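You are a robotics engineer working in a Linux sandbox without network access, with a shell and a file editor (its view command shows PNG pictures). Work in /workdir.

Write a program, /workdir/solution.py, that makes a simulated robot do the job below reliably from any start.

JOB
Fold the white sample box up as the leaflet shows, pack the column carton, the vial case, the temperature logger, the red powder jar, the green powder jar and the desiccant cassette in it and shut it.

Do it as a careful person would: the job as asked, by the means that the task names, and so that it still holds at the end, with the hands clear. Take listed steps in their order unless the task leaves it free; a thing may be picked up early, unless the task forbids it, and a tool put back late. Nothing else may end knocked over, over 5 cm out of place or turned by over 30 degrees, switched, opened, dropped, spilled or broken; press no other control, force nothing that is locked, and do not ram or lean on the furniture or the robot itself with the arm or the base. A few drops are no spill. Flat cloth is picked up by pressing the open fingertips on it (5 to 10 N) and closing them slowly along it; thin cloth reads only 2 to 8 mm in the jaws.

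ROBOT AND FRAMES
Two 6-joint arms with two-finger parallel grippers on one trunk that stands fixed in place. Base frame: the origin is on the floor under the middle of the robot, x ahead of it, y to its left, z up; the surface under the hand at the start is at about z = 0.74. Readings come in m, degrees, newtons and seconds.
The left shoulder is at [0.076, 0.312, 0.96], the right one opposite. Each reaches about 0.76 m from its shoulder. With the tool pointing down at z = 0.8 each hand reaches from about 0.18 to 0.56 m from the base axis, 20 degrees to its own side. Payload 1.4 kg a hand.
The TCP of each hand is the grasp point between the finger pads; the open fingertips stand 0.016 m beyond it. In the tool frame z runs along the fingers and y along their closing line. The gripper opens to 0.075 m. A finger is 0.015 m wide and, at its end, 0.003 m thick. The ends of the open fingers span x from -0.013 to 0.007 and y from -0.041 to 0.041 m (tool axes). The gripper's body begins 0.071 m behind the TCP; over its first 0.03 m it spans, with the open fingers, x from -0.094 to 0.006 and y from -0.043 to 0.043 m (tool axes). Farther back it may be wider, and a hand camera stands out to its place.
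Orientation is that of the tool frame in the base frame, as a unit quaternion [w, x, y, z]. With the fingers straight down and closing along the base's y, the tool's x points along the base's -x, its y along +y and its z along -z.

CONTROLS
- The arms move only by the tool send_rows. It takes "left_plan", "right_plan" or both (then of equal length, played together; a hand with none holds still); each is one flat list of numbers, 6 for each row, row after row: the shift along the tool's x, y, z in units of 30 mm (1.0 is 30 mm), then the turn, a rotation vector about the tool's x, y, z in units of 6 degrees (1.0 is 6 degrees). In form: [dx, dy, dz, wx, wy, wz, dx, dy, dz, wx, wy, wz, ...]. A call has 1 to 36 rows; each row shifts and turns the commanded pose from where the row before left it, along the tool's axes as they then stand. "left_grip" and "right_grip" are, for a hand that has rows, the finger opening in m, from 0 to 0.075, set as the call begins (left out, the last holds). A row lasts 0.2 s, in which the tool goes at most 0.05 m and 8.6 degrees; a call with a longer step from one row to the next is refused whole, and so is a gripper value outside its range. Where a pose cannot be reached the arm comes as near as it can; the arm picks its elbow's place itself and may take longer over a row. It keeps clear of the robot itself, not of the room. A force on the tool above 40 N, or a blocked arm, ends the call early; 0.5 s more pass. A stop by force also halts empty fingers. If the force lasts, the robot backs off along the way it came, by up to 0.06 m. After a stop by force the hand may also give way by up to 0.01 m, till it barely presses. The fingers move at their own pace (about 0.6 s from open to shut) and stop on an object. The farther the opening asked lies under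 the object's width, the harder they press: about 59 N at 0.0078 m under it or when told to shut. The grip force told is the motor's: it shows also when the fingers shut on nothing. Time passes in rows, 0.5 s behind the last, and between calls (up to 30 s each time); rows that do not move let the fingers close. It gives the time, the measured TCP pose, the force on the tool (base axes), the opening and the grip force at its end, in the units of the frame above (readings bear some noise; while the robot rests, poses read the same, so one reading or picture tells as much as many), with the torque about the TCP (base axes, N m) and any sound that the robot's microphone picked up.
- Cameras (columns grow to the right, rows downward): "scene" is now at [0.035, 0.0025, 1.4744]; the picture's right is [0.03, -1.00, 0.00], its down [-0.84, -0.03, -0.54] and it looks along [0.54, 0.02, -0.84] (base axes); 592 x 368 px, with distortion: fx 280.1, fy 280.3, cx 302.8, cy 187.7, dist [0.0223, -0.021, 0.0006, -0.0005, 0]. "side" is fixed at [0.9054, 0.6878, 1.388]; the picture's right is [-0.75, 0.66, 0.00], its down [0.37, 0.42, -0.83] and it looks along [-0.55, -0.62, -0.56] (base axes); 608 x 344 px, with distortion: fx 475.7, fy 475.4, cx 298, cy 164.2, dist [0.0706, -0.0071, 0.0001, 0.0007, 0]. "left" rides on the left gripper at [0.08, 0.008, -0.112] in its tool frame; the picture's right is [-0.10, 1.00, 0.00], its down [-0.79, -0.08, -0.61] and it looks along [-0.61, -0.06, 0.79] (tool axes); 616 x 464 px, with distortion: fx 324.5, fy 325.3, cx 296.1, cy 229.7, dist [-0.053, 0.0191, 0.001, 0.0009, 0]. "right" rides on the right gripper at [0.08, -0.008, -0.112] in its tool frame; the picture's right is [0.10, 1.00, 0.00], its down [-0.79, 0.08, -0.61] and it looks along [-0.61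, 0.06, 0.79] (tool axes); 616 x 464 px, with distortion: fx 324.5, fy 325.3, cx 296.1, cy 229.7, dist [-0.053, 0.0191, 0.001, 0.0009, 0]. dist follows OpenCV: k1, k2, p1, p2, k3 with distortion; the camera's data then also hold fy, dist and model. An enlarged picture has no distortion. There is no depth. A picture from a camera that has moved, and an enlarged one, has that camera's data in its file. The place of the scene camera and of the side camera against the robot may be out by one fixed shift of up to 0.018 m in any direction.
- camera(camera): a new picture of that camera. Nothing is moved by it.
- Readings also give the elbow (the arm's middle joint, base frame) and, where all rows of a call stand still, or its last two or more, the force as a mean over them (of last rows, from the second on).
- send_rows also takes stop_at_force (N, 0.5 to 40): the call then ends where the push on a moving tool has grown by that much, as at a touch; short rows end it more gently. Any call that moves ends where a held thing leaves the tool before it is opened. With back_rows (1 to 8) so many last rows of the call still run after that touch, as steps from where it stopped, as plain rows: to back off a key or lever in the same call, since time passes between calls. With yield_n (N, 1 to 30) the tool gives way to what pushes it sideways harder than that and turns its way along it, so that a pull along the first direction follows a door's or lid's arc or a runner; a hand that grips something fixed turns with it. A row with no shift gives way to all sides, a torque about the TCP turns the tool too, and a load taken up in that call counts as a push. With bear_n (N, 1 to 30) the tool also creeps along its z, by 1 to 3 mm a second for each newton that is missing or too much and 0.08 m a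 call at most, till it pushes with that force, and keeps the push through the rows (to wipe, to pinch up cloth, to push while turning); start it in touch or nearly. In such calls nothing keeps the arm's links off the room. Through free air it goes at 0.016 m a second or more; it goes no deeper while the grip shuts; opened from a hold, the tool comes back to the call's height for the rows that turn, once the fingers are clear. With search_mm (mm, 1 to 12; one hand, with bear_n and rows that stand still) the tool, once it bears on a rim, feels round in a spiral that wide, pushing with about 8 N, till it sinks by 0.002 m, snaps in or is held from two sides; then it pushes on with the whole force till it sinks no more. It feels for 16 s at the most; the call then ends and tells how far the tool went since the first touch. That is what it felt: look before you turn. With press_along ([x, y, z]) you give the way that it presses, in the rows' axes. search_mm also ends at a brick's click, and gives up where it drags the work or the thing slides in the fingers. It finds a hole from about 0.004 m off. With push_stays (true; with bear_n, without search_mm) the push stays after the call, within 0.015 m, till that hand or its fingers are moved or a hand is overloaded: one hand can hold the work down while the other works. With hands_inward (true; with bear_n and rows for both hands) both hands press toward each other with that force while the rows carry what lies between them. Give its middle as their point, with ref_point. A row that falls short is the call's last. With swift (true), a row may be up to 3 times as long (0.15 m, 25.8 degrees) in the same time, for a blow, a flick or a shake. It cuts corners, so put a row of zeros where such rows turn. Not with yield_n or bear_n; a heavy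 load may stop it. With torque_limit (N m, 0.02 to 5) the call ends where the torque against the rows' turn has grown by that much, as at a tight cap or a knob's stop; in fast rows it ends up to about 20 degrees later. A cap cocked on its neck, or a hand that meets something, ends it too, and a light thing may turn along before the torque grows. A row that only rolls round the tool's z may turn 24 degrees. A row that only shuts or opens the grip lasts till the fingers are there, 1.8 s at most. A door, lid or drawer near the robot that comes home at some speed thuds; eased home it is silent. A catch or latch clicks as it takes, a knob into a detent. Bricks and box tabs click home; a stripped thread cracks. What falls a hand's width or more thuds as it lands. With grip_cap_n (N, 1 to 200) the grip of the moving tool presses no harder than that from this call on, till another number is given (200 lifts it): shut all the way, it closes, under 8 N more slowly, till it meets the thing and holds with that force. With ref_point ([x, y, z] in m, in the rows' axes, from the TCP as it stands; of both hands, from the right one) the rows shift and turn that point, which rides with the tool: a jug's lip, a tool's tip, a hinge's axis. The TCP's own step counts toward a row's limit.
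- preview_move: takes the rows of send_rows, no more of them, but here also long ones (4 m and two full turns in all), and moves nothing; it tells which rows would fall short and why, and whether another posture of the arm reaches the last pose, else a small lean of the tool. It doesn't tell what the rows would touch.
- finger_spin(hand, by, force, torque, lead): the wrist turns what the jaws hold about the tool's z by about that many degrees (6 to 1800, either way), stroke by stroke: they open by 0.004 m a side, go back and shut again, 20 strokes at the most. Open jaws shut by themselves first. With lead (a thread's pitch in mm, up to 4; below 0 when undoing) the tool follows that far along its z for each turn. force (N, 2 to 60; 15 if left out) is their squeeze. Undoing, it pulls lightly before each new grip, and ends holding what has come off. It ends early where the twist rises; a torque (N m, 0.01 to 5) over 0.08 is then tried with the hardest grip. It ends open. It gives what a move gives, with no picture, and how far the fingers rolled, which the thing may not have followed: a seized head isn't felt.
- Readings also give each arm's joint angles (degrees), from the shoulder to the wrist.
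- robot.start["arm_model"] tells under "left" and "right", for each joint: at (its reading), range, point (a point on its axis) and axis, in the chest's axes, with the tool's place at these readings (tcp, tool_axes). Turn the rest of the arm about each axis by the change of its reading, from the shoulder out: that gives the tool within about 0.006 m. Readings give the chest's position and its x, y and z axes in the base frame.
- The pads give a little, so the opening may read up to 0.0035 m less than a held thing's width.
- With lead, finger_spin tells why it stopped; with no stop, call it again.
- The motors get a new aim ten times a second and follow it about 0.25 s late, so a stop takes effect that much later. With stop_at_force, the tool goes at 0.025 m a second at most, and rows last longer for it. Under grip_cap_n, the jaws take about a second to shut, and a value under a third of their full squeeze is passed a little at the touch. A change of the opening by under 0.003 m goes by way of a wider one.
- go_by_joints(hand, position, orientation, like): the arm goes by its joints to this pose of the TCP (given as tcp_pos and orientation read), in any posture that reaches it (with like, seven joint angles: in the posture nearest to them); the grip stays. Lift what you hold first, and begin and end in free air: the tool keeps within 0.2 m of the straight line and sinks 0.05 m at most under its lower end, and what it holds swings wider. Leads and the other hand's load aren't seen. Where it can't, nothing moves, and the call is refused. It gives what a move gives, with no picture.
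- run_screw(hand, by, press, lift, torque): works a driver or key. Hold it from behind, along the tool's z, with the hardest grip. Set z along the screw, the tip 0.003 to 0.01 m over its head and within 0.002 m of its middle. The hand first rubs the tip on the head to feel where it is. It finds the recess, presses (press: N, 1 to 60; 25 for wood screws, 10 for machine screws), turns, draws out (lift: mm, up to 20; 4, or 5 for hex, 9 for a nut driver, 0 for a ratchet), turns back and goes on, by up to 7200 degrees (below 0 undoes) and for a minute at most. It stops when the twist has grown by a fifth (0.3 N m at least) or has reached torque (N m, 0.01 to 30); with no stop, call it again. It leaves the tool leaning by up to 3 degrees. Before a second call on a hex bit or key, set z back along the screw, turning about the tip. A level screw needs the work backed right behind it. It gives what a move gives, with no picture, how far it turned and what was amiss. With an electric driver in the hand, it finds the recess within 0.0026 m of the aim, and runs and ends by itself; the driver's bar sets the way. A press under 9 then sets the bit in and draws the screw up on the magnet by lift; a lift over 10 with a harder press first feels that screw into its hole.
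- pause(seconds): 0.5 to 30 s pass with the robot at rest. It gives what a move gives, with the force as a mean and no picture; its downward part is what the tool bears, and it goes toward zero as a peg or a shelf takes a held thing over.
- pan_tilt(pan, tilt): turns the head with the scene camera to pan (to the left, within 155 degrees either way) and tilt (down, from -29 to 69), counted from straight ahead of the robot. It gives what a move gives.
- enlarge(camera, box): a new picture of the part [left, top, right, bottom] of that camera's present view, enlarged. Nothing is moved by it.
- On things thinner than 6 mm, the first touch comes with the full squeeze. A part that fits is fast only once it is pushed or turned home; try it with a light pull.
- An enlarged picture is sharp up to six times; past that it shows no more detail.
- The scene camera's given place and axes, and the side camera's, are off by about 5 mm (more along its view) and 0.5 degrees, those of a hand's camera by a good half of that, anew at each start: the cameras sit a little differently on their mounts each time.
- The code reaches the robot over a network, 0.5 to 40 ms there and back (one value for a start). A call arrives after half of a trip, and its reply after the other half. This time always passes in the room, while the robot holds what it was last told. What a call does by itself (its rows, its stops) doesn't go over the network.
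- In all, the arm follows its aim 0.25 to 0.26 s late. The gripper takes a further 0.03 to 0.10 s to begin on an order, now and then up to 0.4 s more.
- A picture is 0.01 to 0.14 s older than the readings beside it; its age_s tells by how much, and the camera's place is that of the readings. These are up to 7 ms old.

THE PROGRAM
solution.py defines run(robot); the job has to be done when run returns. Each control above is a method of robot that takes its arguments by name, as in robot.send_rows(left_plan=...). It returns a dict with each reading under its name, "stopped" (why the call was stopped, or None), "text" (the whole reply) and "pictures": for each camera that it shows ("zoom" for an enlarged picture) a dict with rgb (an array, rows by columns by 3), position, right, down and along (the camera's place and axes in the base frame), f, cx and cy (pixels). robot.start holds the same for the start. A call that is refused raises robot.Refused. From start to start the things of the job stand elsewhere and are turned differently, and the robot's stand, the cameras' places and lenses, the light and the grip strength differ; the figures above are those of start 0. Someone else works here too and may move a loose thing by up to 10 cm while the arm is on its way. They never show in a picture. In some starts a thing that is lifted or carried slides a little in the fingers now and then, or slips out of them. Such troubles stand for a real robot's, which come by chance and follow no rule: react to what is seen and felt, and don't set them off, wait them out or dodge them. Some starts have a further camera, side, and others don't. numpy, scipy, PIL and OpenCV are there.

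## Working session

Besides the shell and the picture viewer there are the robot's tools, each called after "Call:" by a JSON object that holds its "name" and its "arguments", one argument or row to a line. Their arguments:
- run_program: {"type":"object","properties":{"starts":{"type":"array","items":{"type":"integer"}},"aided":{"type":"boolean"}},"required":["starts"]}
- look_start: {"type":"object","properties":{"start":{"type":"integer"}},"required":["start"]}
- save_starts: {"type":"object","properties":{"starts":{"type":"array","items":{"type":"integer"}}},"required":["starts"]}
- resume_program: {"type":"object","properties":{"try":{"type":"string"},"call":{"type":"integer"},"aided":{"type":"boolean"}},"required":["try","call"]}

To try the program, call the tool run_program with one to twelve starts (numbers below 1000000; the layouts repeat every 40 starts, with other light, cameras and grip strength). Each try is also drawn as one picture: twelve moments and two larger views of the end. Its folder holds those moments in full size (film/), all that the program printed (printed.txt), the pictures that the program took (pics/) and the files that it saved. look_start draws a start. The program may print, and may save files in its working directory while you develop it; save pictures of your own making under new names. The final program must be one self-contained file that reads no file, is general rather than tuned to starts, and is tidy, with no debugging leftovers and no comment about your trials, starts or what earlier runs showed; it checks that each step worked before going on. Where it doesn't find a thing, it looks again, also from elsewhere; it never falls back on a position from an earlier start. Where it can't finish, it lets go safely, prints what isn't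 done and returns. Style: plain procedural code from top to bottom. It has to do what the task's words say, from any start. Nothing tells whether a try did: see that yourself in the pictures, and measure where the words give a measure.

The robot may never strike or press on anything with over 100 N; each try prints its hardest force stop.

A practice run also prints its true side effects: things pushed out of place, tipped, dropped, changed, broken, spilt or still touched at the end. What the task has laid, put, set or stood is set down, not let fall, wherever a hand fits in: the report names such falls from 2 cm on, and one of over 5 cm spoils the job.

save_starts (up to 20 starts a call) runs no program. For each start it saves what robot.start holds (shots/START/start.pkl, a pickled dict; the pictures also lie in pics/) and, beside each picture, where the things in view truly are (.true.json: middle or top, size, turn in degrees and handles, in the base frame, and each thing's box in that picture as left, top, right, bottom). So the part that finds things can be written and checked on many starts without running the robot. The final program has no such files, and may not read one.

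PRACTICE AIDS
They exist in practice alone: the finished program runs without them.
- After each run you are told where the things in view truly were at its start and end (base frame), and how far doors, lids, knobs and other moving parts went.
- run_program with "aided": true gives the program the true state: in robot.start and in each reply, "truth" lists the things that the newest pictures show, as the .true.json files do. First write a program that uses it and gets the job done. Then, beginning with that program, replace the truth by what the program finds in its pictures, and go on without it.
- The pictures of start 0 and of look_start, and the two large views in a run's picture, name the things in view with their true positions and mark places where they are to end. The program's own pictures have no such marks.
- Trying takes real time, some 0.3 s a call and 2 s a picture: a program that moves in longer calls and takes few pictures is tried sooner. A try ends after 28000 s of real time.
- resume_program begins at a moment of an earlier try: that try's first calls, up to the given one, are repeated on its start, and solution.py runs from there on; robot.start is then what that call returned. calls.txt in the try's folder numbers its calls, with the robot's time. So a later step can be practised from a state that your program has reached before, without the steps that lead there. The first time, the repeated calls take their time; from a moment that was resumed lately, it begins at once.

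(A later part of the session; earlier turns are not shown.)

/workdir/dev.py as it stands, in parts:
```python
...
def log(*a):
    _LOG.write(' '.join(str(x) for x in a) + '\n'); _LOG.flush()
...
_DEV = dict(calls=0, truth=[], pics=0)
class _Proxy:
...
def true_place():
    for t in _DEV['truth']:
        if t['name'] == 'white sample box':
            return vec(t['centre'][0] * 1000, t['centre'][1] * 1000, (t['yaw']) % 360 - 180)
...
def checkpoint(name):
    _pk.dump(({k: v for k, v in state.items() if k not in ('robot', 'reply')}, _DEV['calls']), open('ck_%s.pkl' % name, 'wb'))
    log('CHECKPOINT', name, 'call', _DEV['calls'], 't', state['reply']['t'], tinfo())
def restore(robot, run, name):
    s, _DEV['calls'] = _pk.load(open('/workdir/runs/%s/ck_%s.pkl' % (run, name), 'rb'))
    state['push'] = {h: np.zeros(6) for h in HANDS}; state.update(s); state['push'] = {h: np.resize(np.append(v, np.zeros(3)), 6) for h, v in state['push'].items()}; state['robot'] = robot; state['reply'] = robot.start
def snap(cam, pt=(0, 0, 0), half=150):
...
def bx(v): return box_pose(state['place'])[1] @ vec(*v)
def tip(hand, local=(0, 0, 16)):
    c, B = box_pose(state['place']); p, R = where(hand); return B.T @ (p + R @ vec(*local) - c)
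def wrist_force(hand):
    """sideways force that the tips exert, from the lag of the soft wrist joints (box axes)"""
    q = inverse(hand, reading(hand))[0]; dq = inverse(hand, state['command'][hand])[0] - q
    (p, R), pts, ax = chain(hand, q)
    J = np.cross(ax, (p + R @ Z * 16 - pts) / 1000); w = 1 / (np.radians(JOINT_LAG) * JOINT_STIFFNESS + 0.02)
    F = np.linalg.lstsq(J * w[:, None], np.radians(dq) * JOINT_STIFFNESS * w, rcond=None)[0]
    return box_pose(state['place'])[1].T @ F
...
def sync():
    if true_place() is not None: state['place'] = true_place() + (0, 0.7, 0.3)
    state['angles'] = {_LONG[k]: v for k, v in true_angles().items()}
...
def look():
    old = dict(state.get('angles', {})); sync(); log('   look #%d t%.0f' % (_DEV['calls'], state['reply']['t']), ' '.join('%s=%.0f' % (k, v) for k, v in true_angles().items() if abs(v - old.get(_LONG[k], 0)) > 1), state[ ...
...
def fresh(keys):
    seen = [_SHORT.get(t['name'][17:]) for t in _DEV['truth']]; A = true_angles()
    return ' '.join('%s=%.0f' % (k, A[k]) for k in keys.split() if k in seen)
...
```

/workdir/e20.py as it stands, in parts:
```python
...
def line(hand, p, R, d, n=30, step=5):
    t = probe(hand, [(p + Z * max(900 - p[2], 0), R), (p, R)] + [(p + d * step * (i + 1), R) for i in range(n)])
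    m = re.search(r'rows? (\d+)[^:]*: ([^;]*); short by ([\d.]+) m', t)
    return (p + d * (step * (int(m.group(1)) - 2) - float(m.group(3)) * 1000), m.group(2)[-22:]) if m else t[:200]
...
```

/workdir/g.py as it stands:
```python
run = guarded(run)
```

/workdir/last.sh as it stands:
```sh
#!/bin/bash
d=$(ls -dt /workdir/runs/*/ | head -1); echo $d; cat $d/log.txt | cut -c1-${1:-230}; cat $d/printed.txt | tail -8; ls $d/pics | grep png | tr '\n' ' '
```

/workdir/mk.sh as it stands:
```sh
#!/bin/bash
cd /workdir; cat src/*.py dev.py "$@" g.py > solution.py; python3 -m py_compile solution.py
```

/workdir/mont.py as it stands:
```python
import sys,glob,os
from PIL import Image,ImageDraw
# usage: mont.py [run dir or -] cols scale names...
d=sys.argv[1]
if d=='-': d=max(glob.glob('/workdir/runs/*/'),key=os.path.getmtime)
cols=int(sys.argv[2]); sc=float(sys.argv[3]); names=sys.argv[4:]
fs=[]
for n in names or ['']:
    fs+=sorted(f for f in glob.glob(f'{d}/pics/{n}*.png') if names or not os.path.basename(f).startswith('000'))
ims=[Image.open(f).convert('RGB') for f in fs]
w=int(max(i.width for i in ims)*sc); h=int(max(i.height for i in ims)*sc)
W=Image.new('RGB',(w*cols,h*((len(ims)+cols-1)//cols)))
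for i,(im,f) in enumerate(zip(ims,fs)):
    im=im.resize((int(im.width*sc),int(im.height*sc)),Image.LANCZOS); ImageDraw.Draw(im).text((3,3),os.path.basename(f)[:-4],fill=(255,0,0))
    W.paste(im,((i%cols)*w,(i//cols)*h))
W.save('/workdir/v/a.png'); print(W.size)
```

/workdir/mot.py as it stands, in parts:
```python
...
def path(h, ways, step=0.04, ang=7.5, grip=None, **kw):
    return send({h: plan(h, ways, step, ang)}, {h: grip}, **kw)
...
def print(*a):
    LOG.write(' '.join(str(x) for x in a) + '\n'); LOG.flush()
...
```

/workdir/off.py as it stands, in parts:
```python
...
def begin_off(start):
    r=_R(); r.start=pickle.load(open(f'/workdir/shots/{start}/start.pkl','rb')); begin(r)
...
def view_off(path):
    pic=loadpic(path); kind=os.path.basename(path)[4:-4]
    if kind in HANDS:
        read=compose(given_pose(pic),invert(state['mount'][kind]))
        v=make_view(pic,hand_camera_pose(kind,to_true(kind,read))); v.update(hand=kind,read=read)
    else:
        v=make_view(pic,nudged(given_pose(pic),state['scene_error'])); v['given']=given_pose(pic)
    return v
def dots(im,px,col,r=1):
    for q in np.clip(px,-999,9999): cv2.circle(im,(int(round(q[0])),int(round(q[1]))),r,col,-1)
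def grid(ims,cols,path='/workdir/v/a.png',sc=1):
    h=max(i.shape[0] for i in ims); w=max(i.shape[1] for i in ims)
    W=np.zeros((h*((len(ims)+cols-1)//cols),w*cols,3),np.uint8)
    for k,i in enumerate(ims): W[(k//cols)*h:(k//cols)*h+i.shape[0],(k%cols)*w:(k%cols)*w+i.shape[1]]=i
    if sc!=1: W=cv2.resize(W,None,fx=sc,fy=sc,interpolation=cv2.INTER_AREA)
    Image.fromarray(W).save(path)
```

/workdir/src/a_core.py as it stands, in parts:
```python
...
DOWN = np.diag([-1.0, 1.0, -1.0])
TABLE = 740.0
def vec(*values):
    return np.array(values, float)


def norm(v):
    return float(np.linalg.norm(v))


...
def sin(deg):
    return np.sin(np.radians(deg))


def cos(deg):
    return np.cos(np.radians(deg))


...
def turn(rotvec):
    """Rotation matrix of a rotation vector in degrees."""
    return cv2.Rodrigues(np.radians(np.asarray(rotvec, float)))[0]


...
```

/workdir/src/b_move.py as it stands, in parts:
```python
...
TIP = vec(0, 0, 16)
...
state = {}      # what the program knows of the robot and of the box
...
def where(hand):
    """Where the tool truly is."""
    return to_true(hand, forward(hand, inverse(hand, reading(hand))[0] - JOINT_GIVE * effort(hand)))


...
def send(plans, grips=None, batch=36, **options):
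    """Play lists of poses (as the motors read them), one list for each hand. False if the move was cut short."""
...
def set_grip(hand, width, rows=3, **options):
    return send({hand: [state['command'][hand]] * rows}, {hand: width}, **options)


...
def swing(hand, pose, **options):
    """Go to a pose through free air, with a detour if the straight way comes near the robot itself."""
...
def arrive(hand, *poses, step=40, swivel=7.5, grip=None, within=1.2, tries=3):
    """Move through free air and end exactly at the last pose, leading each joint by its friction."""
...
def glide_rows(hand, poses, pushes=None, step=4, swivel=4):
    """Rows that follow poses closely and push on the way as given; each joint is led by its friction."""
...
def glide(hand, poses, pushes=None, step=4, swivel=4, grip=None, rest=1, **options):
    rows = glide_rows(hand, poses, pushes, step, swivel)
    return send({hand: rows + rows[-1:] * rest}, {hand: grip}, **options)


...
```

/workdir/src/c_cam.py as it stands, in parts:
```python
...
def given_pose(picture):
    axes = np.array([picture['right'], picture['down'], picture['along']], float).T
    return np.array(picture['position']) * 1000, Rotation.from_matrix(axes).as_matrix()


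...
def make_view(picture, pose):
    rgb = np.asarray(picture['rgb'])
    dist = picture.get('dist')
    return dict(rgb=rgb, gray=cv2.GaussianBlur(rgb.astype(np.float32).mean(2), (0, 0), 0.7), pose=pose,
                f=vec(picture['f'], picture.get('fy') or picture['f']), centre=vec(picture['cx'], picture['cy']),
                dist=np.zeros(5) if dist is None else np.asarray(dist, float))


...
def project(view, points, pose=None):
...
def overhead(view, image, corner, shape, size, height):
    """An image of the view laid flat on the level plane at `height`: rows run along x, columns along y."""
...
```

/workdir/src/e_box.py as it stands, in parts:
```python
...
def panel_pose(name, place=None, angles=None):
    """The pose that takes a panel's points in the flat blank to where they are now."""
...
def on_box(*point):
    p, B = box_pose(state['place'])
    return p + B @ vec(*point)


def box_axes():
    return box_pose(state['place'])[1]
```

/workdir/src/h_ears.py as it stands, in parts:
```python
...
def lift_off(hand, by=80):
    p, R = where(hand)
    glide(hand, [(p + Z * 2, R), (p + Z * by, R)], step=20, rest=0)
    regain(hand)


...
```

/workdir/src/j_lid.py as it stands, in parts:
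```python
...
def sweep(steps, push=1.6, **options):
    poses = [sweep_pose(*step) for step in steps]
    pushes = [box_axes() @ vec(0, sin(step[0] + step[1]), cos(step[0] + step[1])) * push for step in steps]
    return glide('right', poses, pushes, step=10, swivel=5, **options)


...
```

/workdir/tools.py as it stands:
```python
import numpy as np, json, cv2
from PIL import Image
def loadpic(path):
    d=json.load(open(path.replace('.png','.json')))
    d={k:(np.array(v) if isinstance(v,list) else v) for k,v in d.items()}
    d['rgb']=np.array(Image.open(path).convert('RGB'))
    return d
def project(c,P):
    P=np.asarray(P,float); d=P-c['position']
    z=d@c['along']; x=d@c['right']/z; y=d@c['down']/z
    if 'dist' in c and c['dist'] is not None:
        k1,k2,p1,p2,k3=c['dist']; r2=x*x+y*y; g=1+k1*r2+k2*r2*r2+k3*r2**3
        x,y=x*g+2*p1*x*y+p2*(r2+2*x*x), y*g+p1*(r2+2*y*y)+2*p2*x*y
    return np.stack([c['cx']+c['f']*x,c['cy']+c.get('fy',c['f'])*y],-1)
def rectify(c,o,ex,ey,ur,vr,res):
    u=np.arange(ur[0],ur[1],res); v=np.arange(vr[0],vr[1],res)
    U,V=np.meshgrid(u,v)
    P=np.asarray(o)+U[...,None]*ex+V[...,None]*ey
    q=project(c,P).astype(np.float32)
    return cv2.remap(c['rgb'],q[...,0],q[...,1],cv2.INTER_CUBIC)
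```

Call:
{"name": "resume_program", "arguments": {
  "try": "077_start17",
  "call": 429,
  "aided": true
}}

```text
start 17: the program ran to its end; ended at 1014 s after 87 calls; force stops 0; side effects: none; picture: runs/079_start17/film.png
truly, at the start (base frame, m): white sample box middle [0.433, -0.177, 0.741], turned 175.0 degrees; column carton middle [0.537, 0.143, 0.754], turned -93.0 degrees; white sample box inside top [0.433, -0.178, 0.743], turned 175.0 degrees; vial case middle [0.471, 0.191, 0.754], turned -102.0 degrees; temperature logger middle [0.462, 0.098, 0.752], turned -16.0 degrees; red powder jar middle [0.4, 0.206, 0.754], turned -96.0 degrees; green powder jar middle [0.39, 0.107, 0.754], turned -96.0 degrees; desiccant cassette middle [0.338, 0.162, 0.753], turned -101.0 degrees; steel sample tray middle [0.437, 0.152, 0.746], turned -96.0 degrees; white sample box right front ear middle [0.317, -0.054, 0.741], turned to -0.0 degrees (shut 90.0, open 0.0); white sample box right side middle [0.307, -0.166, 0.741], turned to 0.0 degrees (shut 90.0, open 0.0); white sample box inner wall middle [0.446, -0.012, 0.741], turned to -0.0 degrees (shut 90.0, open 0.0); white sample box wall top middle [0.444, -0.039, 0.741], turned to -0.0 degrees (shut 90.0, open 0.0); white sample box front wall middle [0.442, -0.066, 0.741], turned to -0.0 degrees (shut 90.0, open 0.0); white sample box right back ear middle [0.299, -0.276, 0.741], turned to 0.0 degrees (shut 90.0, open 0.0); white sample box back wall middle [0.424, -0.287, 0.741], turned to -0.0 degrees (shut 90.0, open 0.0)
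truly, at the end (base frame, m): white sample box middle [0.359, -0.113, 0.741], turned 180.0 degrees; column carton middle [0.424, -0.116, 0.753], turned -91.0 degrees; white sample box inside top [0.359, -0.115, 0.743], turned 180.0 degrees; vial case middle [0.378, -0.148, 0.753], turned -91.0 degrees; temperature logger middle [0.378, -0.073, 0.751], turned -91.0 degrees; red powder jar middle [0.313, -0.154, 0.753], turned -96.0 degrees; green powder jar middle [0.295, -0.11, 0.753], turned -96.0 degrees; desiccant cassette middle [0.335, -0.076, 0.752], turned -91.0 degrees; white sample box wall top middle [0.36, -0.03, 0.79], turned to 85.3 degrees (shut 90.0, open 0.0); white sample box lid flap middle [0.358, -0.325, 0.916], turned to 77.1 degrees (shut 90.0, open 0.0); white sample box inner wall middle [0.36, -0.033, 0.766], turned to 93.8 degrees (shut 90.0, open 0.0); white sample box lid middle [0.358, -0.286, 0.837], turned to 9.5 degrees (shut 90.0, open 0.0); white sample box front wall middle [0.36, -0.026, 0.766], turned to 89.4 degrees (shut 90.0, open 0.0); white sample box right side middle [0.257, -0.112, 0.766], turned to 88.9 degrees (shut 90.0, open 0.0); white sample box right lid wing middle [0.262, -0.273, 0.851], turned to 93.2 degrees (shut 90.0, open 0.0); white sample box left lid wing middle [0.455, -0.275, 0.851], turned to 90.2 degrees (shut 90.0, open 0.0)
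truly, parts that move: white sample box right front ear turns from 90 (shut) to 0 (open) degrees: -0 at the start, -0 to -0 on the way, -0 at the end; white sample box right side turns from 90 (shut) to 0 (open) degrees: 0 at the start, 0 to 89 on the way, 88.9 at the end; white sample box inner wall turns from 90 (shut) to 0 (open) degrees: -0 at the start, -0 to 93.8 on the way, 93.8 at the end; white sample box wall top turns from 90 (shut) to 0 (open) degrees: -0 at the start, -0 to 85.4 on the way, 85.3 at the end; white sample box front wall turns from 90 (shut) to 0 (open) degrees: -0 at the start, -0 to 89.5 on the way, 89.4 at the end; white sample box right back ear turns from 90 (shut) to 0 (open) degrees: 0 at the start, 0 to 90.1 on the way, 86 at the end; white sample box back wall turns from 90 (shut) to 0 (open) degrees: -0 at the start, -0 to 90.5 on the way, 41.9 at the end; white sample box lid flap turns from 90 (shut) to 0 (open) degrees: 77.3 at the start, 77.1 to 78.4 on the way, 77.1 at the end
```

```bash
cd /workdir && ./last.sh 150; python3 mont.py - 2 1
```

```text
/workdir/runs/079_start17/
   look #429 t876  [ 362. -112.   -1.]
column carton room 36.0 27.0 [-21. -20. -91.] [-21. -20. -89.]
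  held 27.400000000000002 [ 0.1 -1.8 -3.8]
  over 27.400000000000002 [-0.9  0.7  3.3]
  down [-3.1  6.6  1.5] [-0.3 -1.  -2.6]
  at [64.  -2.9  3. ] -91.0 [ 1.  -1.7 -0.3] t 902.2
vial case room 29.0 27.0 [ -16.  -13. -101.] [-10. -19. -91.]
  held 41.4 [-0.4 -1.4 -2.3]
  over 41.4 [-0.5 -0.1  1.7]
  down [1.2 4.8 1.6] [-0.4 -0.7 -3.2]
  at [ 18.4 -35.5   3. ] -91.0 [ 1.  -1.7 -0.3] t 925.5
temperature logger room 64.0 49.0 [ -3. -18. -16.] [-14. -14. -90.]
  held 23.400000000000002 [-0.9 -0.7  0.9]
  over 23.400000000000002 [-1.1 -0.1  0.3]
  down [-1.4  6.1  1.8] [-0.4 -1.  -3.3]
  at [18.5 38.5  3. ] -91.0 [ 1.  -1.7 -0.3] t 948.7
red powder jar room 41.0 37.0 [-14. -14. -90.] [-14. -14. -90.]
  held 34.9 [-0.4 -1.3 -0.9]
  over 34.9 [-1.5 -0.1  0.2]
  down [-0.2  7.4  1.8] [-0.5 -1.1 -3.6]
  at [-46.5 -42.3   3. ] -96.0 [ 1.  -1.7 -0.3] t 971.7
green powder jar room 57.0 55.0 [-14. -14. -90.] [-14. -14. -90.]
  held 34.9 [-0.9 -1.5 -2. ]
  over 34.9 [-1.3 -0.3  0.8]
  down [-1.3  6.5  1.9] [-0.3 -1.1 -3.9]
  at [-67.    1.5   3. ] -96.0 [-3.  -0.7 -0.3] t 993.5
desiccant cassette room 41.0 56.0 [ -16.  -13. -100.] [-14. -14. -90.]
  held 33.4 [-0.5 -1.3 -3.3]
  over 33.4 [-0.7 -0.3 -0.1]
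  down [-2.   5.5  1.7] [-0.1 -1.1 -4.3]
  at [-27.4  36.    3. ] -91.0 [-3.  -0.7  0.7] t 1014.1
   look #514 t1014  [ 359. -112.    0.]
nS=89 fS~89 nFE~90 fFE~90 nBE~86 fBE~85 F=89 T=85 I=94 B~90 L=10 nW=93 fW=90 LF=77 box [ 359. -113.    0.]
CHECKPOINT packed call 514 t 1014.1 nS=89 fS~89 nFE~90 fFE~90 nBE~86 fBE~85 F=89 T=85 I=94 B~90 L=10 nW=93 fW=90 LF=77 box [ 359. -113.    0.]
593_zoom.png 594_zoom.png (1216, 373)
```

View /workdir/v/a.png

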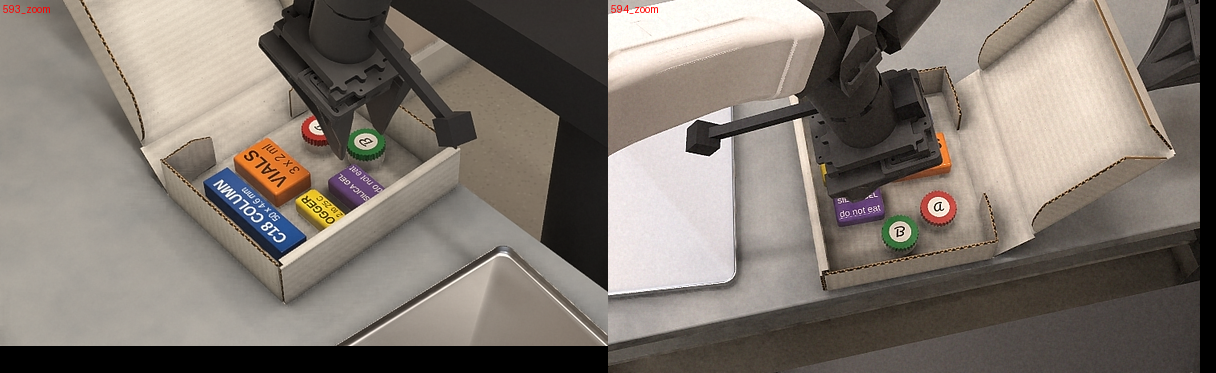

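```bash
cd /workdir && cat > e38.py <<'EOF'
def top_pose(lid, s, roll=25, lean=10):
    p, Q = panel_pose('lid', angles={'back wall': 90, 'lid': lid})
    R = box_axes() @ turn(X * roll) @ turn(-Y * lean) @ DOWN
    return p + Q @ vec(0, -135.1 - s, -1) - R @ TIP, R
def tuck_pose(lid, flap, r, roll=52):
    p, Q = panel_pose('lid flap', angles={'back wall': 90, 'lid': lid, 'lid flap': flap})
    R = box_axes() @ turn(-X * roll) @ DOWN
    return p + Q @ vec(0, -297.4 - r, -1) - R @ TIP, R
def stop_pose(y, z, roll=58):
    R = box_axes() @ turn(-X * roll) @ DOWN
    return on_box(0, y, z) - R @ TIP, R
def say(tag): log(tag, fresh('B L LF'), (true_place() - state['place']).round() if true_place() is not None else '', [t['tilt'] for t in _DEV['truth'] if t['name'] == 'white sample box'], 'R', tip('right')[1:].round(), wrist_force('right')[1:], 'L', tip('left')[1:].round(), wrist_force('left')[1:])
def both(right, left, rpush, lpush, rest=2):
    rows = {'right': glide_rows('right', right, rpush), 'left': glide_rows('left', left, lpush)}
    n = max(map(len, rows.values()))
    return send({h: [r[int(i * len(r) / n)] for i in range(n)] + r[-1:] * rest for h, r in rows.items()})
def run(robot):
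    robot = _Proxy(robot); restore(robot, '079_start17', 'packed'); look()
    swing('left', stop_pose(130, 100), grip=0, grip_cap_n=20); arrive('left', stop_pose(110, 42), stop_pose(91, 42), step=15); say('stop')
    for step in ((60, 14), (78, 14), (90, 16), (90, 30)):
        sweep([step], rest=0); say(step)
    for lid, s in ((45, 130), (58, 118)):
        glide('right', [top_pose(lid, s)], bx((0, cos(lid), -sin(lid))) * 1.2, step=8, rest=2); say(lid)
    if norm((true_place() - state['place'])[:2]) > 12: return
    glide('left', [stop_pose(135, 50), stop_pose(135, 100)], step=15, rest=0)
    glide('right', [top_pose(70, 110)], -Z * 1.2, step=8, rest=2); say(70); sync()
    checkpoint('low')
    arrive('left', tuck_pose(70, 50, 34), step=15, grip=0); say('near')
    for flap, f in ((70, 1), (88, 3), (102, 5)):
        glide('left', [tuck_pose(71, flap, 31)], bx((0, cos(70 + flap), -sin(70 + flap))) * f, rest=2); say('tuck%d' % flap)
    snap('side', (0, 0, 50), 140)
    both([top_pose(78, 110)], [tuck_pose(76, 102, 30)], -Z * 3, bx((0, -5, 0))); say('down')
    glide('right', [top_pose(82, 110)], -Z * 4, rest=2); say('82')
    p, R = where('left')
    glide('left', [(p + bx((0, 25, 15)), R), (p + bx((0, 110, 70)), R)], step=20, rest=0); say('left out'); checkpoint('tucked')
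    for f in (6, 12):
        glide('right', [top_pose(91, 110)], -Z * f, rest=2); say(f)
    checkpoint('shut'); set_grip('right', None, rows=30); say('dwell')
    lift_off('right', 60); say('off'); state['reply'] = robot.pause(seconds=20); say('later')
    snap('side', (0, 0, 50), 140)
EOF
./mk.sh e38.py
```

```text
(no output)
```

Call:
{"name": "resume_program", "arguments": {
  "try": "079_start17",
  "call": 514,
  "aided": true
}}

```text
start 17: the program ran to its end; ended at 1082 s after 27 calls; force stops 0; side effects: none; picture: runs/080_start17/film.png
truly, at the start (base frame, m): white sample box middle [0.433, -0.177, 0.741], turned 175.0 degrees; column carton middle [0.537, 0.143, 0.754], turned -93.0 degrees; white sample box inside top [0.433, -0.178, 0.743], turned 175.0 degrees; vial case middle [0.471, 0.191, 0.754], turned -102.0 degrees; temperature logger middle [0.462, 0.098, 0.752], turned -16.0 degrees; red powder jar middle [0.4, 0.206, 0.754], turned -96.0 degrees; green powder jar middle [0.39, 0.107, 0.754], turned -96.0 degrees; desiccant cassette middle [0.338, 0.162, 0.753], turned -101.0 degrees; steel sample tray middle [0.437, 0.152, 0.746], turned -96.0 degrees; white sample box right front ear middle [0.317, -0.054, 0.741], turned to -0.0 degrees (shut 90.0, open 0.0); white sample box right side middle [0.307, -0.166, 0.741], turned to 0.0 degrees (shut 90.0, open 0.0); white sample box inner wall middle [0.446, -0.012, 0.741], turned to -0.0 degrees (shut 90.0, open 0.0); white sample box wall top middle [0.444, -0.039, 0.741], turned to -0.0 degrees (shut 90.0, open 0.0); white sample box front wall middle [0.442, -0.066, 0.741], turned to -0.0 degrees (shut 90.0, open 0.0); white sample box right back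 ear middle [0.299, -0.276, 0.741], turned to 0.0 degrees (shut 90.0, open 0.0); white sample box back wall middle [0.424, -0.287, 0.741], turned to -0.0 degrees (shut 90.0, open 0.0)
truly, at the end (base frame, m): white sample box middle [0.359, -0.114, 0.741], turned 179.0 degrees; column carton middle [0.424, -0.117, 0.753], turned -91.0 degrees; white sample box inside top [0.359, -0.116, 0.743], turned 179.0 degrees; vial case middle [0.378, -0.148, 0.753], turned -91.0 degrees; temperature logger middle [0.378, -0.073, 0.751], turned -91.0 degrees; red powder jar middle [0.312, -0.154, 0.753], turned -96.0 degrees; green powder jar middle [0.295, -0.109, 0.753], turned -97.0 degrees; desiccant cassette middle [0.336, -0.074, 0.752], turned -92.0 degrees; white sample box lid middle [0.359, -0.121, 0.792], turned to 91.0 degrees (shut 90.0, open 0.0); white sample box wall top middle [0.36, -0.031, 0.79], turned to 85.2 degrees (shut 90.0, open 0.0); white sample box lid flap middle [0.36, -0.039, 0.775], turned to 88.3 degrees (shut 90.0, open 0.0); white sample box inner wall middle [0.36, -0.034, 0.767], turned to 93.9 degrees (shut 90.0, open 0.0); white sample box front wall middle [0.361, -0.027, 0.766], turned to 89.4 degrees (shut 90.0, open 0.0); white sample box right lid wing middle [0.263, -0.116, 0.774], turned to 92.8 degrees (shut 90.0, open 0.0); white sample box left lid wing middle [0.456, -0.119, 0.774], turned to 90.0 degrees (shut 90.0, open 0.0); white sample box right side middle [0.258, -0.113, 0.766], turned to 89.6 degrees (shut 90.0, open 0.0)
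truly, parts that move: white sample box right front ear turns from 90 (shut) to 0 (open) degrees: -0 at the start, -0 to -0 on the way, -0 at the end; white sample box right side turns from 90 (shut) to 0 (open) degrees: 0 at the start, 0 to 89.6 on the way, 89.6 at the end; white sample box inner wall turns from 90 (shut) to 0 (open) degrees: -0 at the start, -0 to 93.9 on the way, 93.9 at the end; white sample box wall top turns from 90 (shut) to 0 (open) degrees: -0 at the start, -0 to 85.4 on the way, 85.2 at the end; white sample box front wall turns from 90 (shut) to 0 (open) degrees: -0 at the start, -0 to 89.4 on the way, 89.4 at the end; white sample box right back ear turns from 90 (shut) to 0 (open) degrees: 0 at the start, 0 to 86.1 on the way, 86 at the end; white sample box back wall turns from 90 (shut) to 0 (open) degrees: -0 at the start, -0 to 90.6 on the way, 90.6 at the end; white sample box lid flap turns from 90 (shut) to 0 (open) degrees: 77.1 at the start, 77.1 to 104.3 on the way, 88.3 at the end
```

```bash
cd /workdir && ./last.sh 150; python3 mont.py - 2 1
```

```text
/workdir/runs/080_start17/
   look #514 t1014  [ 359. -112.    0.]
stop L=10 LF=77 [ 0. -1. -0.] [0] R [-239.  111.] [-0.   1.1] L [91. 42.] [-2.3 -1.2]
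(60, 14) L=12 LF=77 [ 0. -1. -0.] [0] R [-146.  175.] [ 0.7 -0.7] L [91. 41.] [-2.2 -1.2]
(78, 14) L=15 LF=77 [ 0. -1. -0.] [0] R [-92. 185.] [-0.1  1.8] L [91. 41.] [-2.2 -1.1]
(90, 16) L=18 LF=77 [ 0. -1. -0.] [0] R [-51. 180.] [ 1.2 -0.9] L [91. 41.] [-2.2 -1.1]
(90, 30) L=30 LF=77 [ 0.  0. -1.] [0] R [-21. 167.] [0.6 1.1] L [91. 41.] [-2.2 -1.1]
45 L=46 LF=77 [ 0.  0. -1.] [0] R [  6. 142.] [-1.6  2.6] L [91. 41.] [-2.2 -1.1]
58 B=90 L=60 LF=77 [ 0.  0. -1.] [0] R [ 14. 111.] [ 0.2 -1.5] L [91. 41.] [-2.1 -1.1]
70 B=90 L=72 LF=77 [ 0. -1. -1.] [0] R [17. 87.] [ 0.2 -2.5] L [141.  99.] [-3.1 -0.2]
CHECKPOINT low call 526 t 1037.2 nS~89 fS~89 nFE~90 fFE~90 nBE~86 fBE~85 F=89 T=85 I=94 B=90 L=72 nW=93 fW=90 LF=77 box [ 359. -113.   -1.]
near B=90 L=72 LF=77 [ 0. -1. -0.] [0] R [17. 86.] [ 0.1 -2.2] L [97. 89.] [-2.8 -1.4]
tuck70 B=90 L=72 LF=77 [ 0. -1. -0.] [0] R [17. 86.] [ 0.  -2.1] L [92. 79.] [-3.6 -1.8]
tuck88 B=90 L=72 LF=85 [ 0. -1. -0.] [0] R [17. 86.] [ 0.2 -2.2] L [81. 76.] [-4.4 -1.5]
tuck102 B=88 L=74 LF=104 [ 0. -1. -0.] [0] R [15. 86.] [ 0.3 -1.7] L [71. 73.] [-4.9 -0.8]
down B=87 L=84 LF=101 [ 0. -1. -0.] [0] R [17. 70.] [ 0.9 -3.6] L [73. 59.] [-4.   0.7]
82 L=88 LF=95 [ 0. -2. -0.] [0] R [18. 63.] [ 1.3 -3.3] L [74. 57.] [-4.4  1.2]
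left out L=88 LF=90 [ 0. -2. -0.] [0] R [18. 62.] [ 0.6 -2.1] L [187. 129.] [-0.9  0.3]
CHECKPOINT tucked call 535 t 1050.1 nS=89 fS~89 nFE~90 fFE~90 nBE~86 fBE~85 F=89 T=85 I=94 B~87 L=88 nW=93 fW=90 LF=90 box [ 359. -114.   -1.]
6 B=91 L=92 LF=89 [ 0. -2. -0.] [0] R [19. 48.] [ 1.5 -6.5] L [187. 129.] [-0.9  0.2]
12 B=91 L=92 LF=89 [ 0. -2. -0.] [0] R [20. 47.] [  2.1 -12.6] L [187. 129.] [-1.   0.2]
CHECKPOINT shut call 537 t 1053.2 nS=90 fS~89 nFE~90 fFE~90 nBE~86 fBE~85 F=89 T=85 I=94 B=91 L=92 nW=93 fW~90 LF=89 box [ 359. -114.   -1.]
dwell B=91 L=92 LF=89 [ 0. -2. -0.] [0] R [20. 47.] [  2.1 -12.9] L [187. 129.] [-1.1 -0. ]
off L=91 LF=88 [ 0. -2. -0.] [0] R [ 20. 105.] [-1.4  2.2] L [188. 129.] [-1.2 -0.1]
later L=91 LF=88 [ 0. -2. -0.] [0] R [ 21. 106.] [-1.7  2.5] L [188. 130.] [-1.5 -0.2]
612_zoom.png 622_zoom.png (1216, 346)
```

View /workdir/v/a.png

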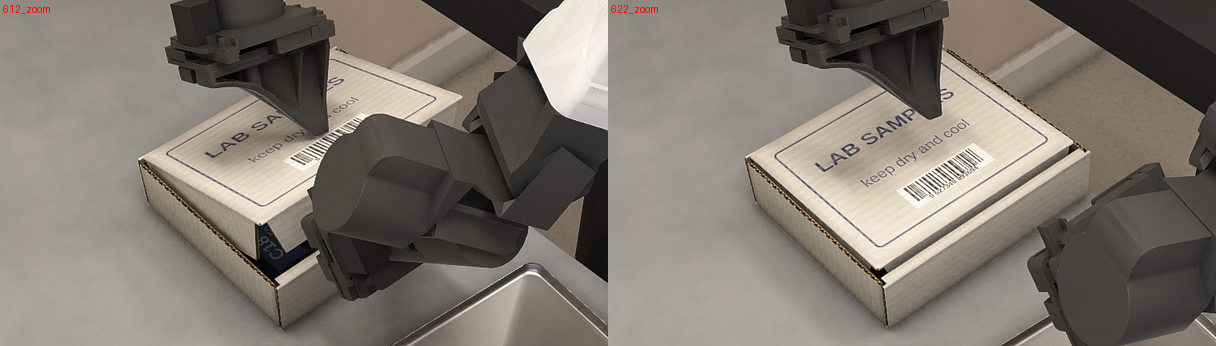

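```bash
cd /workdir && cat > t.py <<'EOF'
exec(open('off.py').read())
import json
ims=[]
for st in (2,13,11,12,4,15,0,8):
    begin_off(st); v=view_off(f'/workdir/shots/{st}/pics/000_scene.png')
    flat,seen=overhead(v,v['rgb'],(50,-800),(300,520),2.6,TABLE)
    flat=np.ascontiguousarray((flat*seen[...,None])[::-1,::-1])
    for x in range(100,801,100): cv2.putText(flat,str(x),(0,int(300-(x-50)/2.6)),0,0.35,(255,0,0)); cv2.line(flat,(25,int(299-(x-50)/2.6)),(35,int(299-(x-50)/2.6)),(255,0,0))
    for y in range(-700,501,200): cv2.putText(flat,str(y),(int(519-(y+800)/2.6),295),0,0.35,(255,0,0))
    cv2.putText(flat,str(st),(480,20),0,0.6,(255,255,0))
    ims.append(flat)
grid(ims,3)
EOF
python3 t.py; grep -n "wing" runs/069_start17/log.txt | head -5; sed -n 1,40p runs/069_start17/log.txt | cut -c1-130
```

```text
6:#327 -- near wing d-29 o40 r-0 N-3 f1 g0 lag8  b0
12:#337 -- near wing d-53 o75 r0 N1 f2 g0 lag1  b-0
16:#340 -- near wing d-61 o75 r-0 N0 f1 g0 lag0  b-0
20:#343 -- near wing d-61 o75 r-0 N0 f2 g0 lag0  b-0
24:#346 -- near wing d-60 o75 r-0 N0 f1 g0 lag0  b-0
   look #313 t628 nS=89 fS=89 nFE=90 fFE~90 nBE=85 fBE=85 F=90 T=84 I=95 box [ 407. -213.    2.]
F=90 T=87 I=94 nS=89 fS=89
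   look #318 t644 nS~89 fS=89 nFE~90 fFE~90 nBE=85 fBE=85 F~90 T~87 I~94 box [ 407. -213.    2.]
CHECKPOINT hem call 318 t 644.3 nS~89 fS=89 nFE~90 fFE~90 nBE=85 fBE=85 F~90 T~87 I~94 box [ 407. -213.    2.]
   look #327 t663 nS=89 fS~89 nFE=90 fFE~90 nBE=85 fBE=85 F=89 T=86 I=94 box [ 355. -126.    0.]
#327 -- near wing d-29 o40 r-0 N-3 f1 g0 lag8  b0
#333 firm d21 o64 r-4 N27 f23 g16 lag26 nW=-3 b0
#334 roll d19 o31 r13 N26 f23 g0 lag53 nW=6 b0
#335 roll d19 o0 r31 N23 f21 g37 lag91 nW=6 b0
#336 open d20 o74 r31 N12 f13 g0 lag23 nW=6 b0
   look #337 t685 nS=89 fS~89 nFE~90 fFE~90 nBE=85 fBE=85 F~89 T~86 I~94 nW=6 box [ 355. -127.   -1.]
#337 -- near wing d-53 o75 r0 N1 f2 g0 lag1  b-0
  #338 TEXT ["right hand out of reach, approached as far as the arm can: row 7 (row 7: the arm would meet the robot's body; short 
  #339 TEXT ["right hand out of reach, approached as far as the arm can: row 1 (row 1: the arm would meet the robot's body; short 
   look #340 t689 nS=89 fS~89 nFE~90 fFE~90 nBE=85 fBE=85 F~89 T~86 I~94 nW=6 box [ 355. -127.   -1.]
#340 -- near wing d-61 o75 r-0 N0 f1 g0 lag0  b-0
  #341 TEXT ["right hand out of reach, approached as far as the arm can: row 1 (row 1: the arm would meet the robot's body; short 
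  #342 TEXT ["right hand out of reach, approached as far as the arm can: row 1 (row 1: the arm would meet the robot's body; short 
   look #343 t691 nS=89 fS~89 nFE~90 fFE~90 nBE=85 fBE=85 F~89 T~86 I~94 nW=6 box [ 355. -127.   -1.]
#343 -- near wing d-61 o75 r-0 N0 f2 g0 lag0  b-0
  #344 TEXT ["right hand out of reach, approached as far as the arm can: row 1 (row 1: the arm would meet the robot's body; short 
  #345 TEXT ["right hand out of reach, approached as far as the arm can: row 1 (row 1: the arm would meet the robot's body; short 
   look #346 t694 nS=89 fS~89 nFE~90 fFE~90 nBE=85 fBE=85 F~89 T~86 I~94 nW=6 box [ 355. -127.   -1.]
#346 -- near wing d-60 o75 r-0 N0 f1 g0 lag0  b-0
  #347 TEXT ["right hand out of reach, approached as far as the arm can: row 1 (row 1: the arm would meet the robot's body; short 
  #348 TEXT ["right hand out of reach, approached as far as the arm can: row 1 (row 1: the arm would meet the robot's body; short 
   look #349 t696 nS=89 fS~89 nFE~90 fFE~90 nBE=85 fBE=85 F~89 T~86 I~94 nW=6 box [ 355. -127.   -1.]
#349 -- near wing d-61 o75 r-0 N0 f1 g0 lag0  b-0
  #350 TEXT ["right hand out of reach, approached as far as the arm can: row 1 (row 1: the arm would meet the robot's body; short 
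  #351 TEXT ["right hand out of reach, approached as far as the arm can: row 1 (row 1: the arm would meet the robot's body; short 
   look #352 t698 nS=89 fS~89 nFE~90 fFE~90 nBE=85 fBE=85 F~89 T~86 I~94 nW=6 box [ 355. -127.   -1.]
#352 -- near wing d-61 o75 r-0 N-0 f1 g0 lag0  b-0
  #353 TEXT ["right hand out of reach, approached as far as the arm can: row 1 (row 1: the arm would meet the robot's body; short 
  #354 TEXT ["right hand out of reach, approached as far as the arm can: row 1 (row 1: the arm would meet the robot's body; short 
   look #355 t700 nS=89 fS~89 nFE~90 fFE~90 nBE=85 fBE=85 F~89 T~86 I~94 nW=6 box [ 355. -127.   -1.]
#355 -- near wing d-61 o75 r-0 N-0 f1 g0 lag0  b-0
  #356 TEXT ["right hand out of reach, approached as far as the arm can: row 1 (row 1: the arm would meet the robot's body; short 
  #357 TEXT ["right hand out of reach, approached as far as the arm can: row 1 (row 1: the arm would meet the robot's body; short 
   look #358 t703 nS=89 fS~89 nFE~90 fFE~90 nBE=85 fBE=85 F~89 T~86 I~94 nW=6 box [ 355. -127.   -1.]
#358 -- near wing d-61 o75 r-0 N-0 f1 g0 lag0  b-0
```

View /workdir/v/a.png

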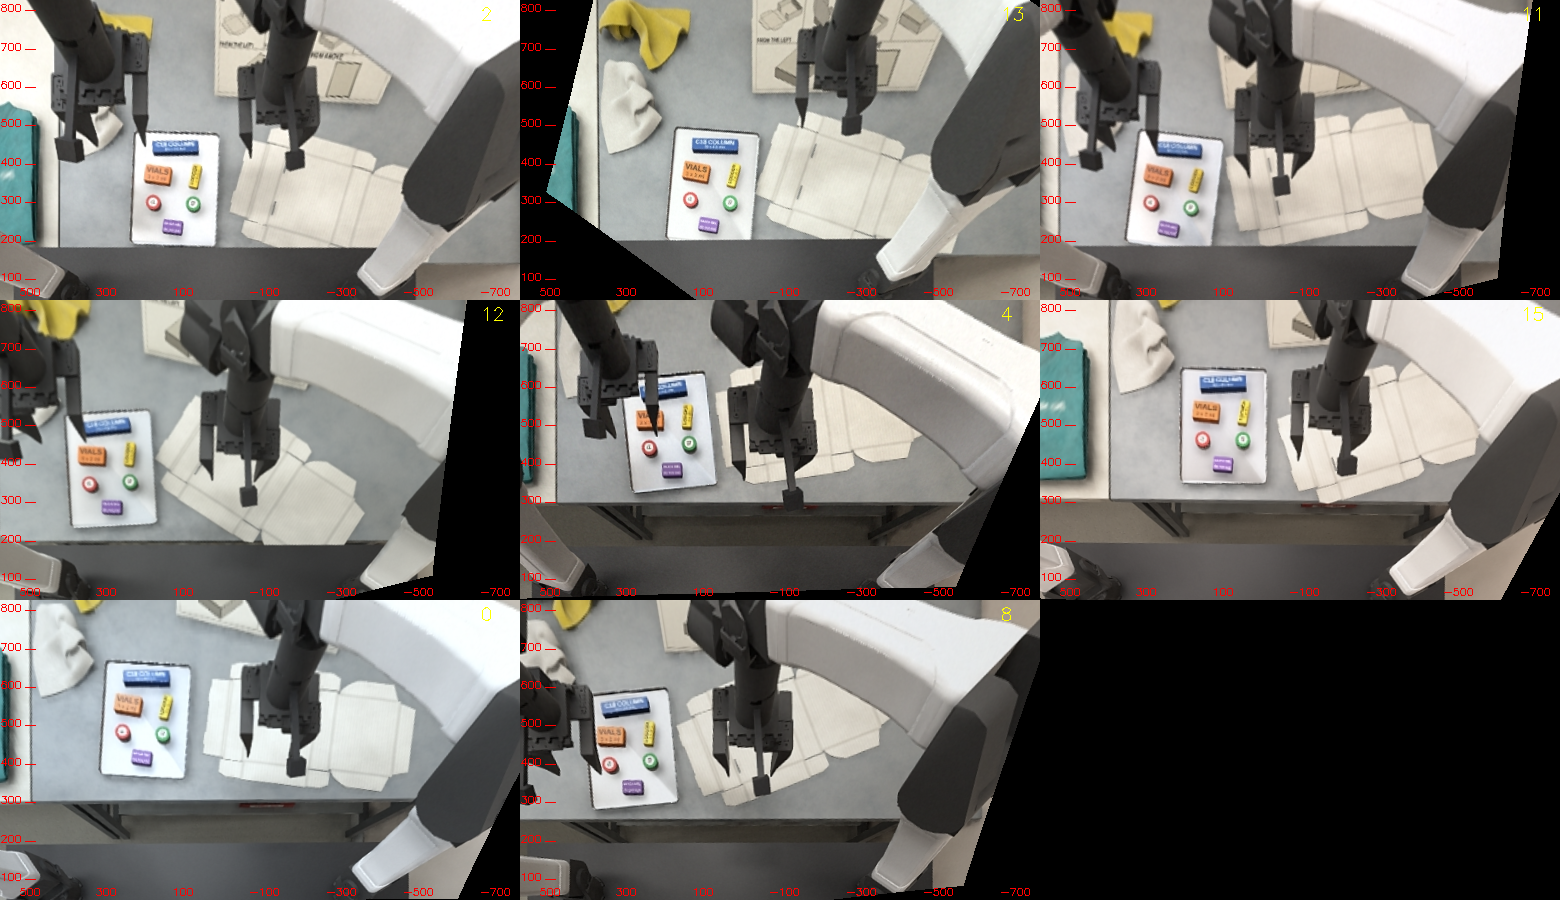

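```bash
cd /workdir && cat > t.py <<'EOF'
exec(open('off.py').read())
ims=[]
for st in range(20):
    f=f'/workdir/shots/{st}/pics/000_side.png'
    if os.path.exists(f): print(st,end=' ')
for st in (2,11,13,0):
    f=f'/workdir/shots/{st}/pics/000_side.png'
    if not os.path.exists(f): continue
    begin_off(st); pic=loadpic(f); v=make_view(pic,given_pose(pic)); im=v['rgb'].copy()
    for x in (500,550,600,650):
        for y in (-300,0):
            dots(im,project(v,np.array([(x,y,740+z) for z in range(0,301,25)])),(255,0,0),1)
    ims.append(im)
grid(ims,2)
EOF
python3 t.py; ls runs/008_start17/pics | tr '\n' ' ' | cut -c1-400
```

```text
0 1 2 3 4 5 6 7 8 9 10 11 12 13 14 15 16 17 18 19 000_left.json 000_left.png 000_right.json 000_right.png 000_scene.json 000_scene.png 000_side.json 000_side.png 003_scene.json 003_scene.png 005_right.json 005_right.png 008_right.json 008_right.png 010_right.json 010_right.png 013_right.json 013_right.png 015_right.json 015_right.png 018_right.json 018_right.png 020_right.json 020_right.png 025_left.json 025_left.png 027_left.json 027_left.png 02
```

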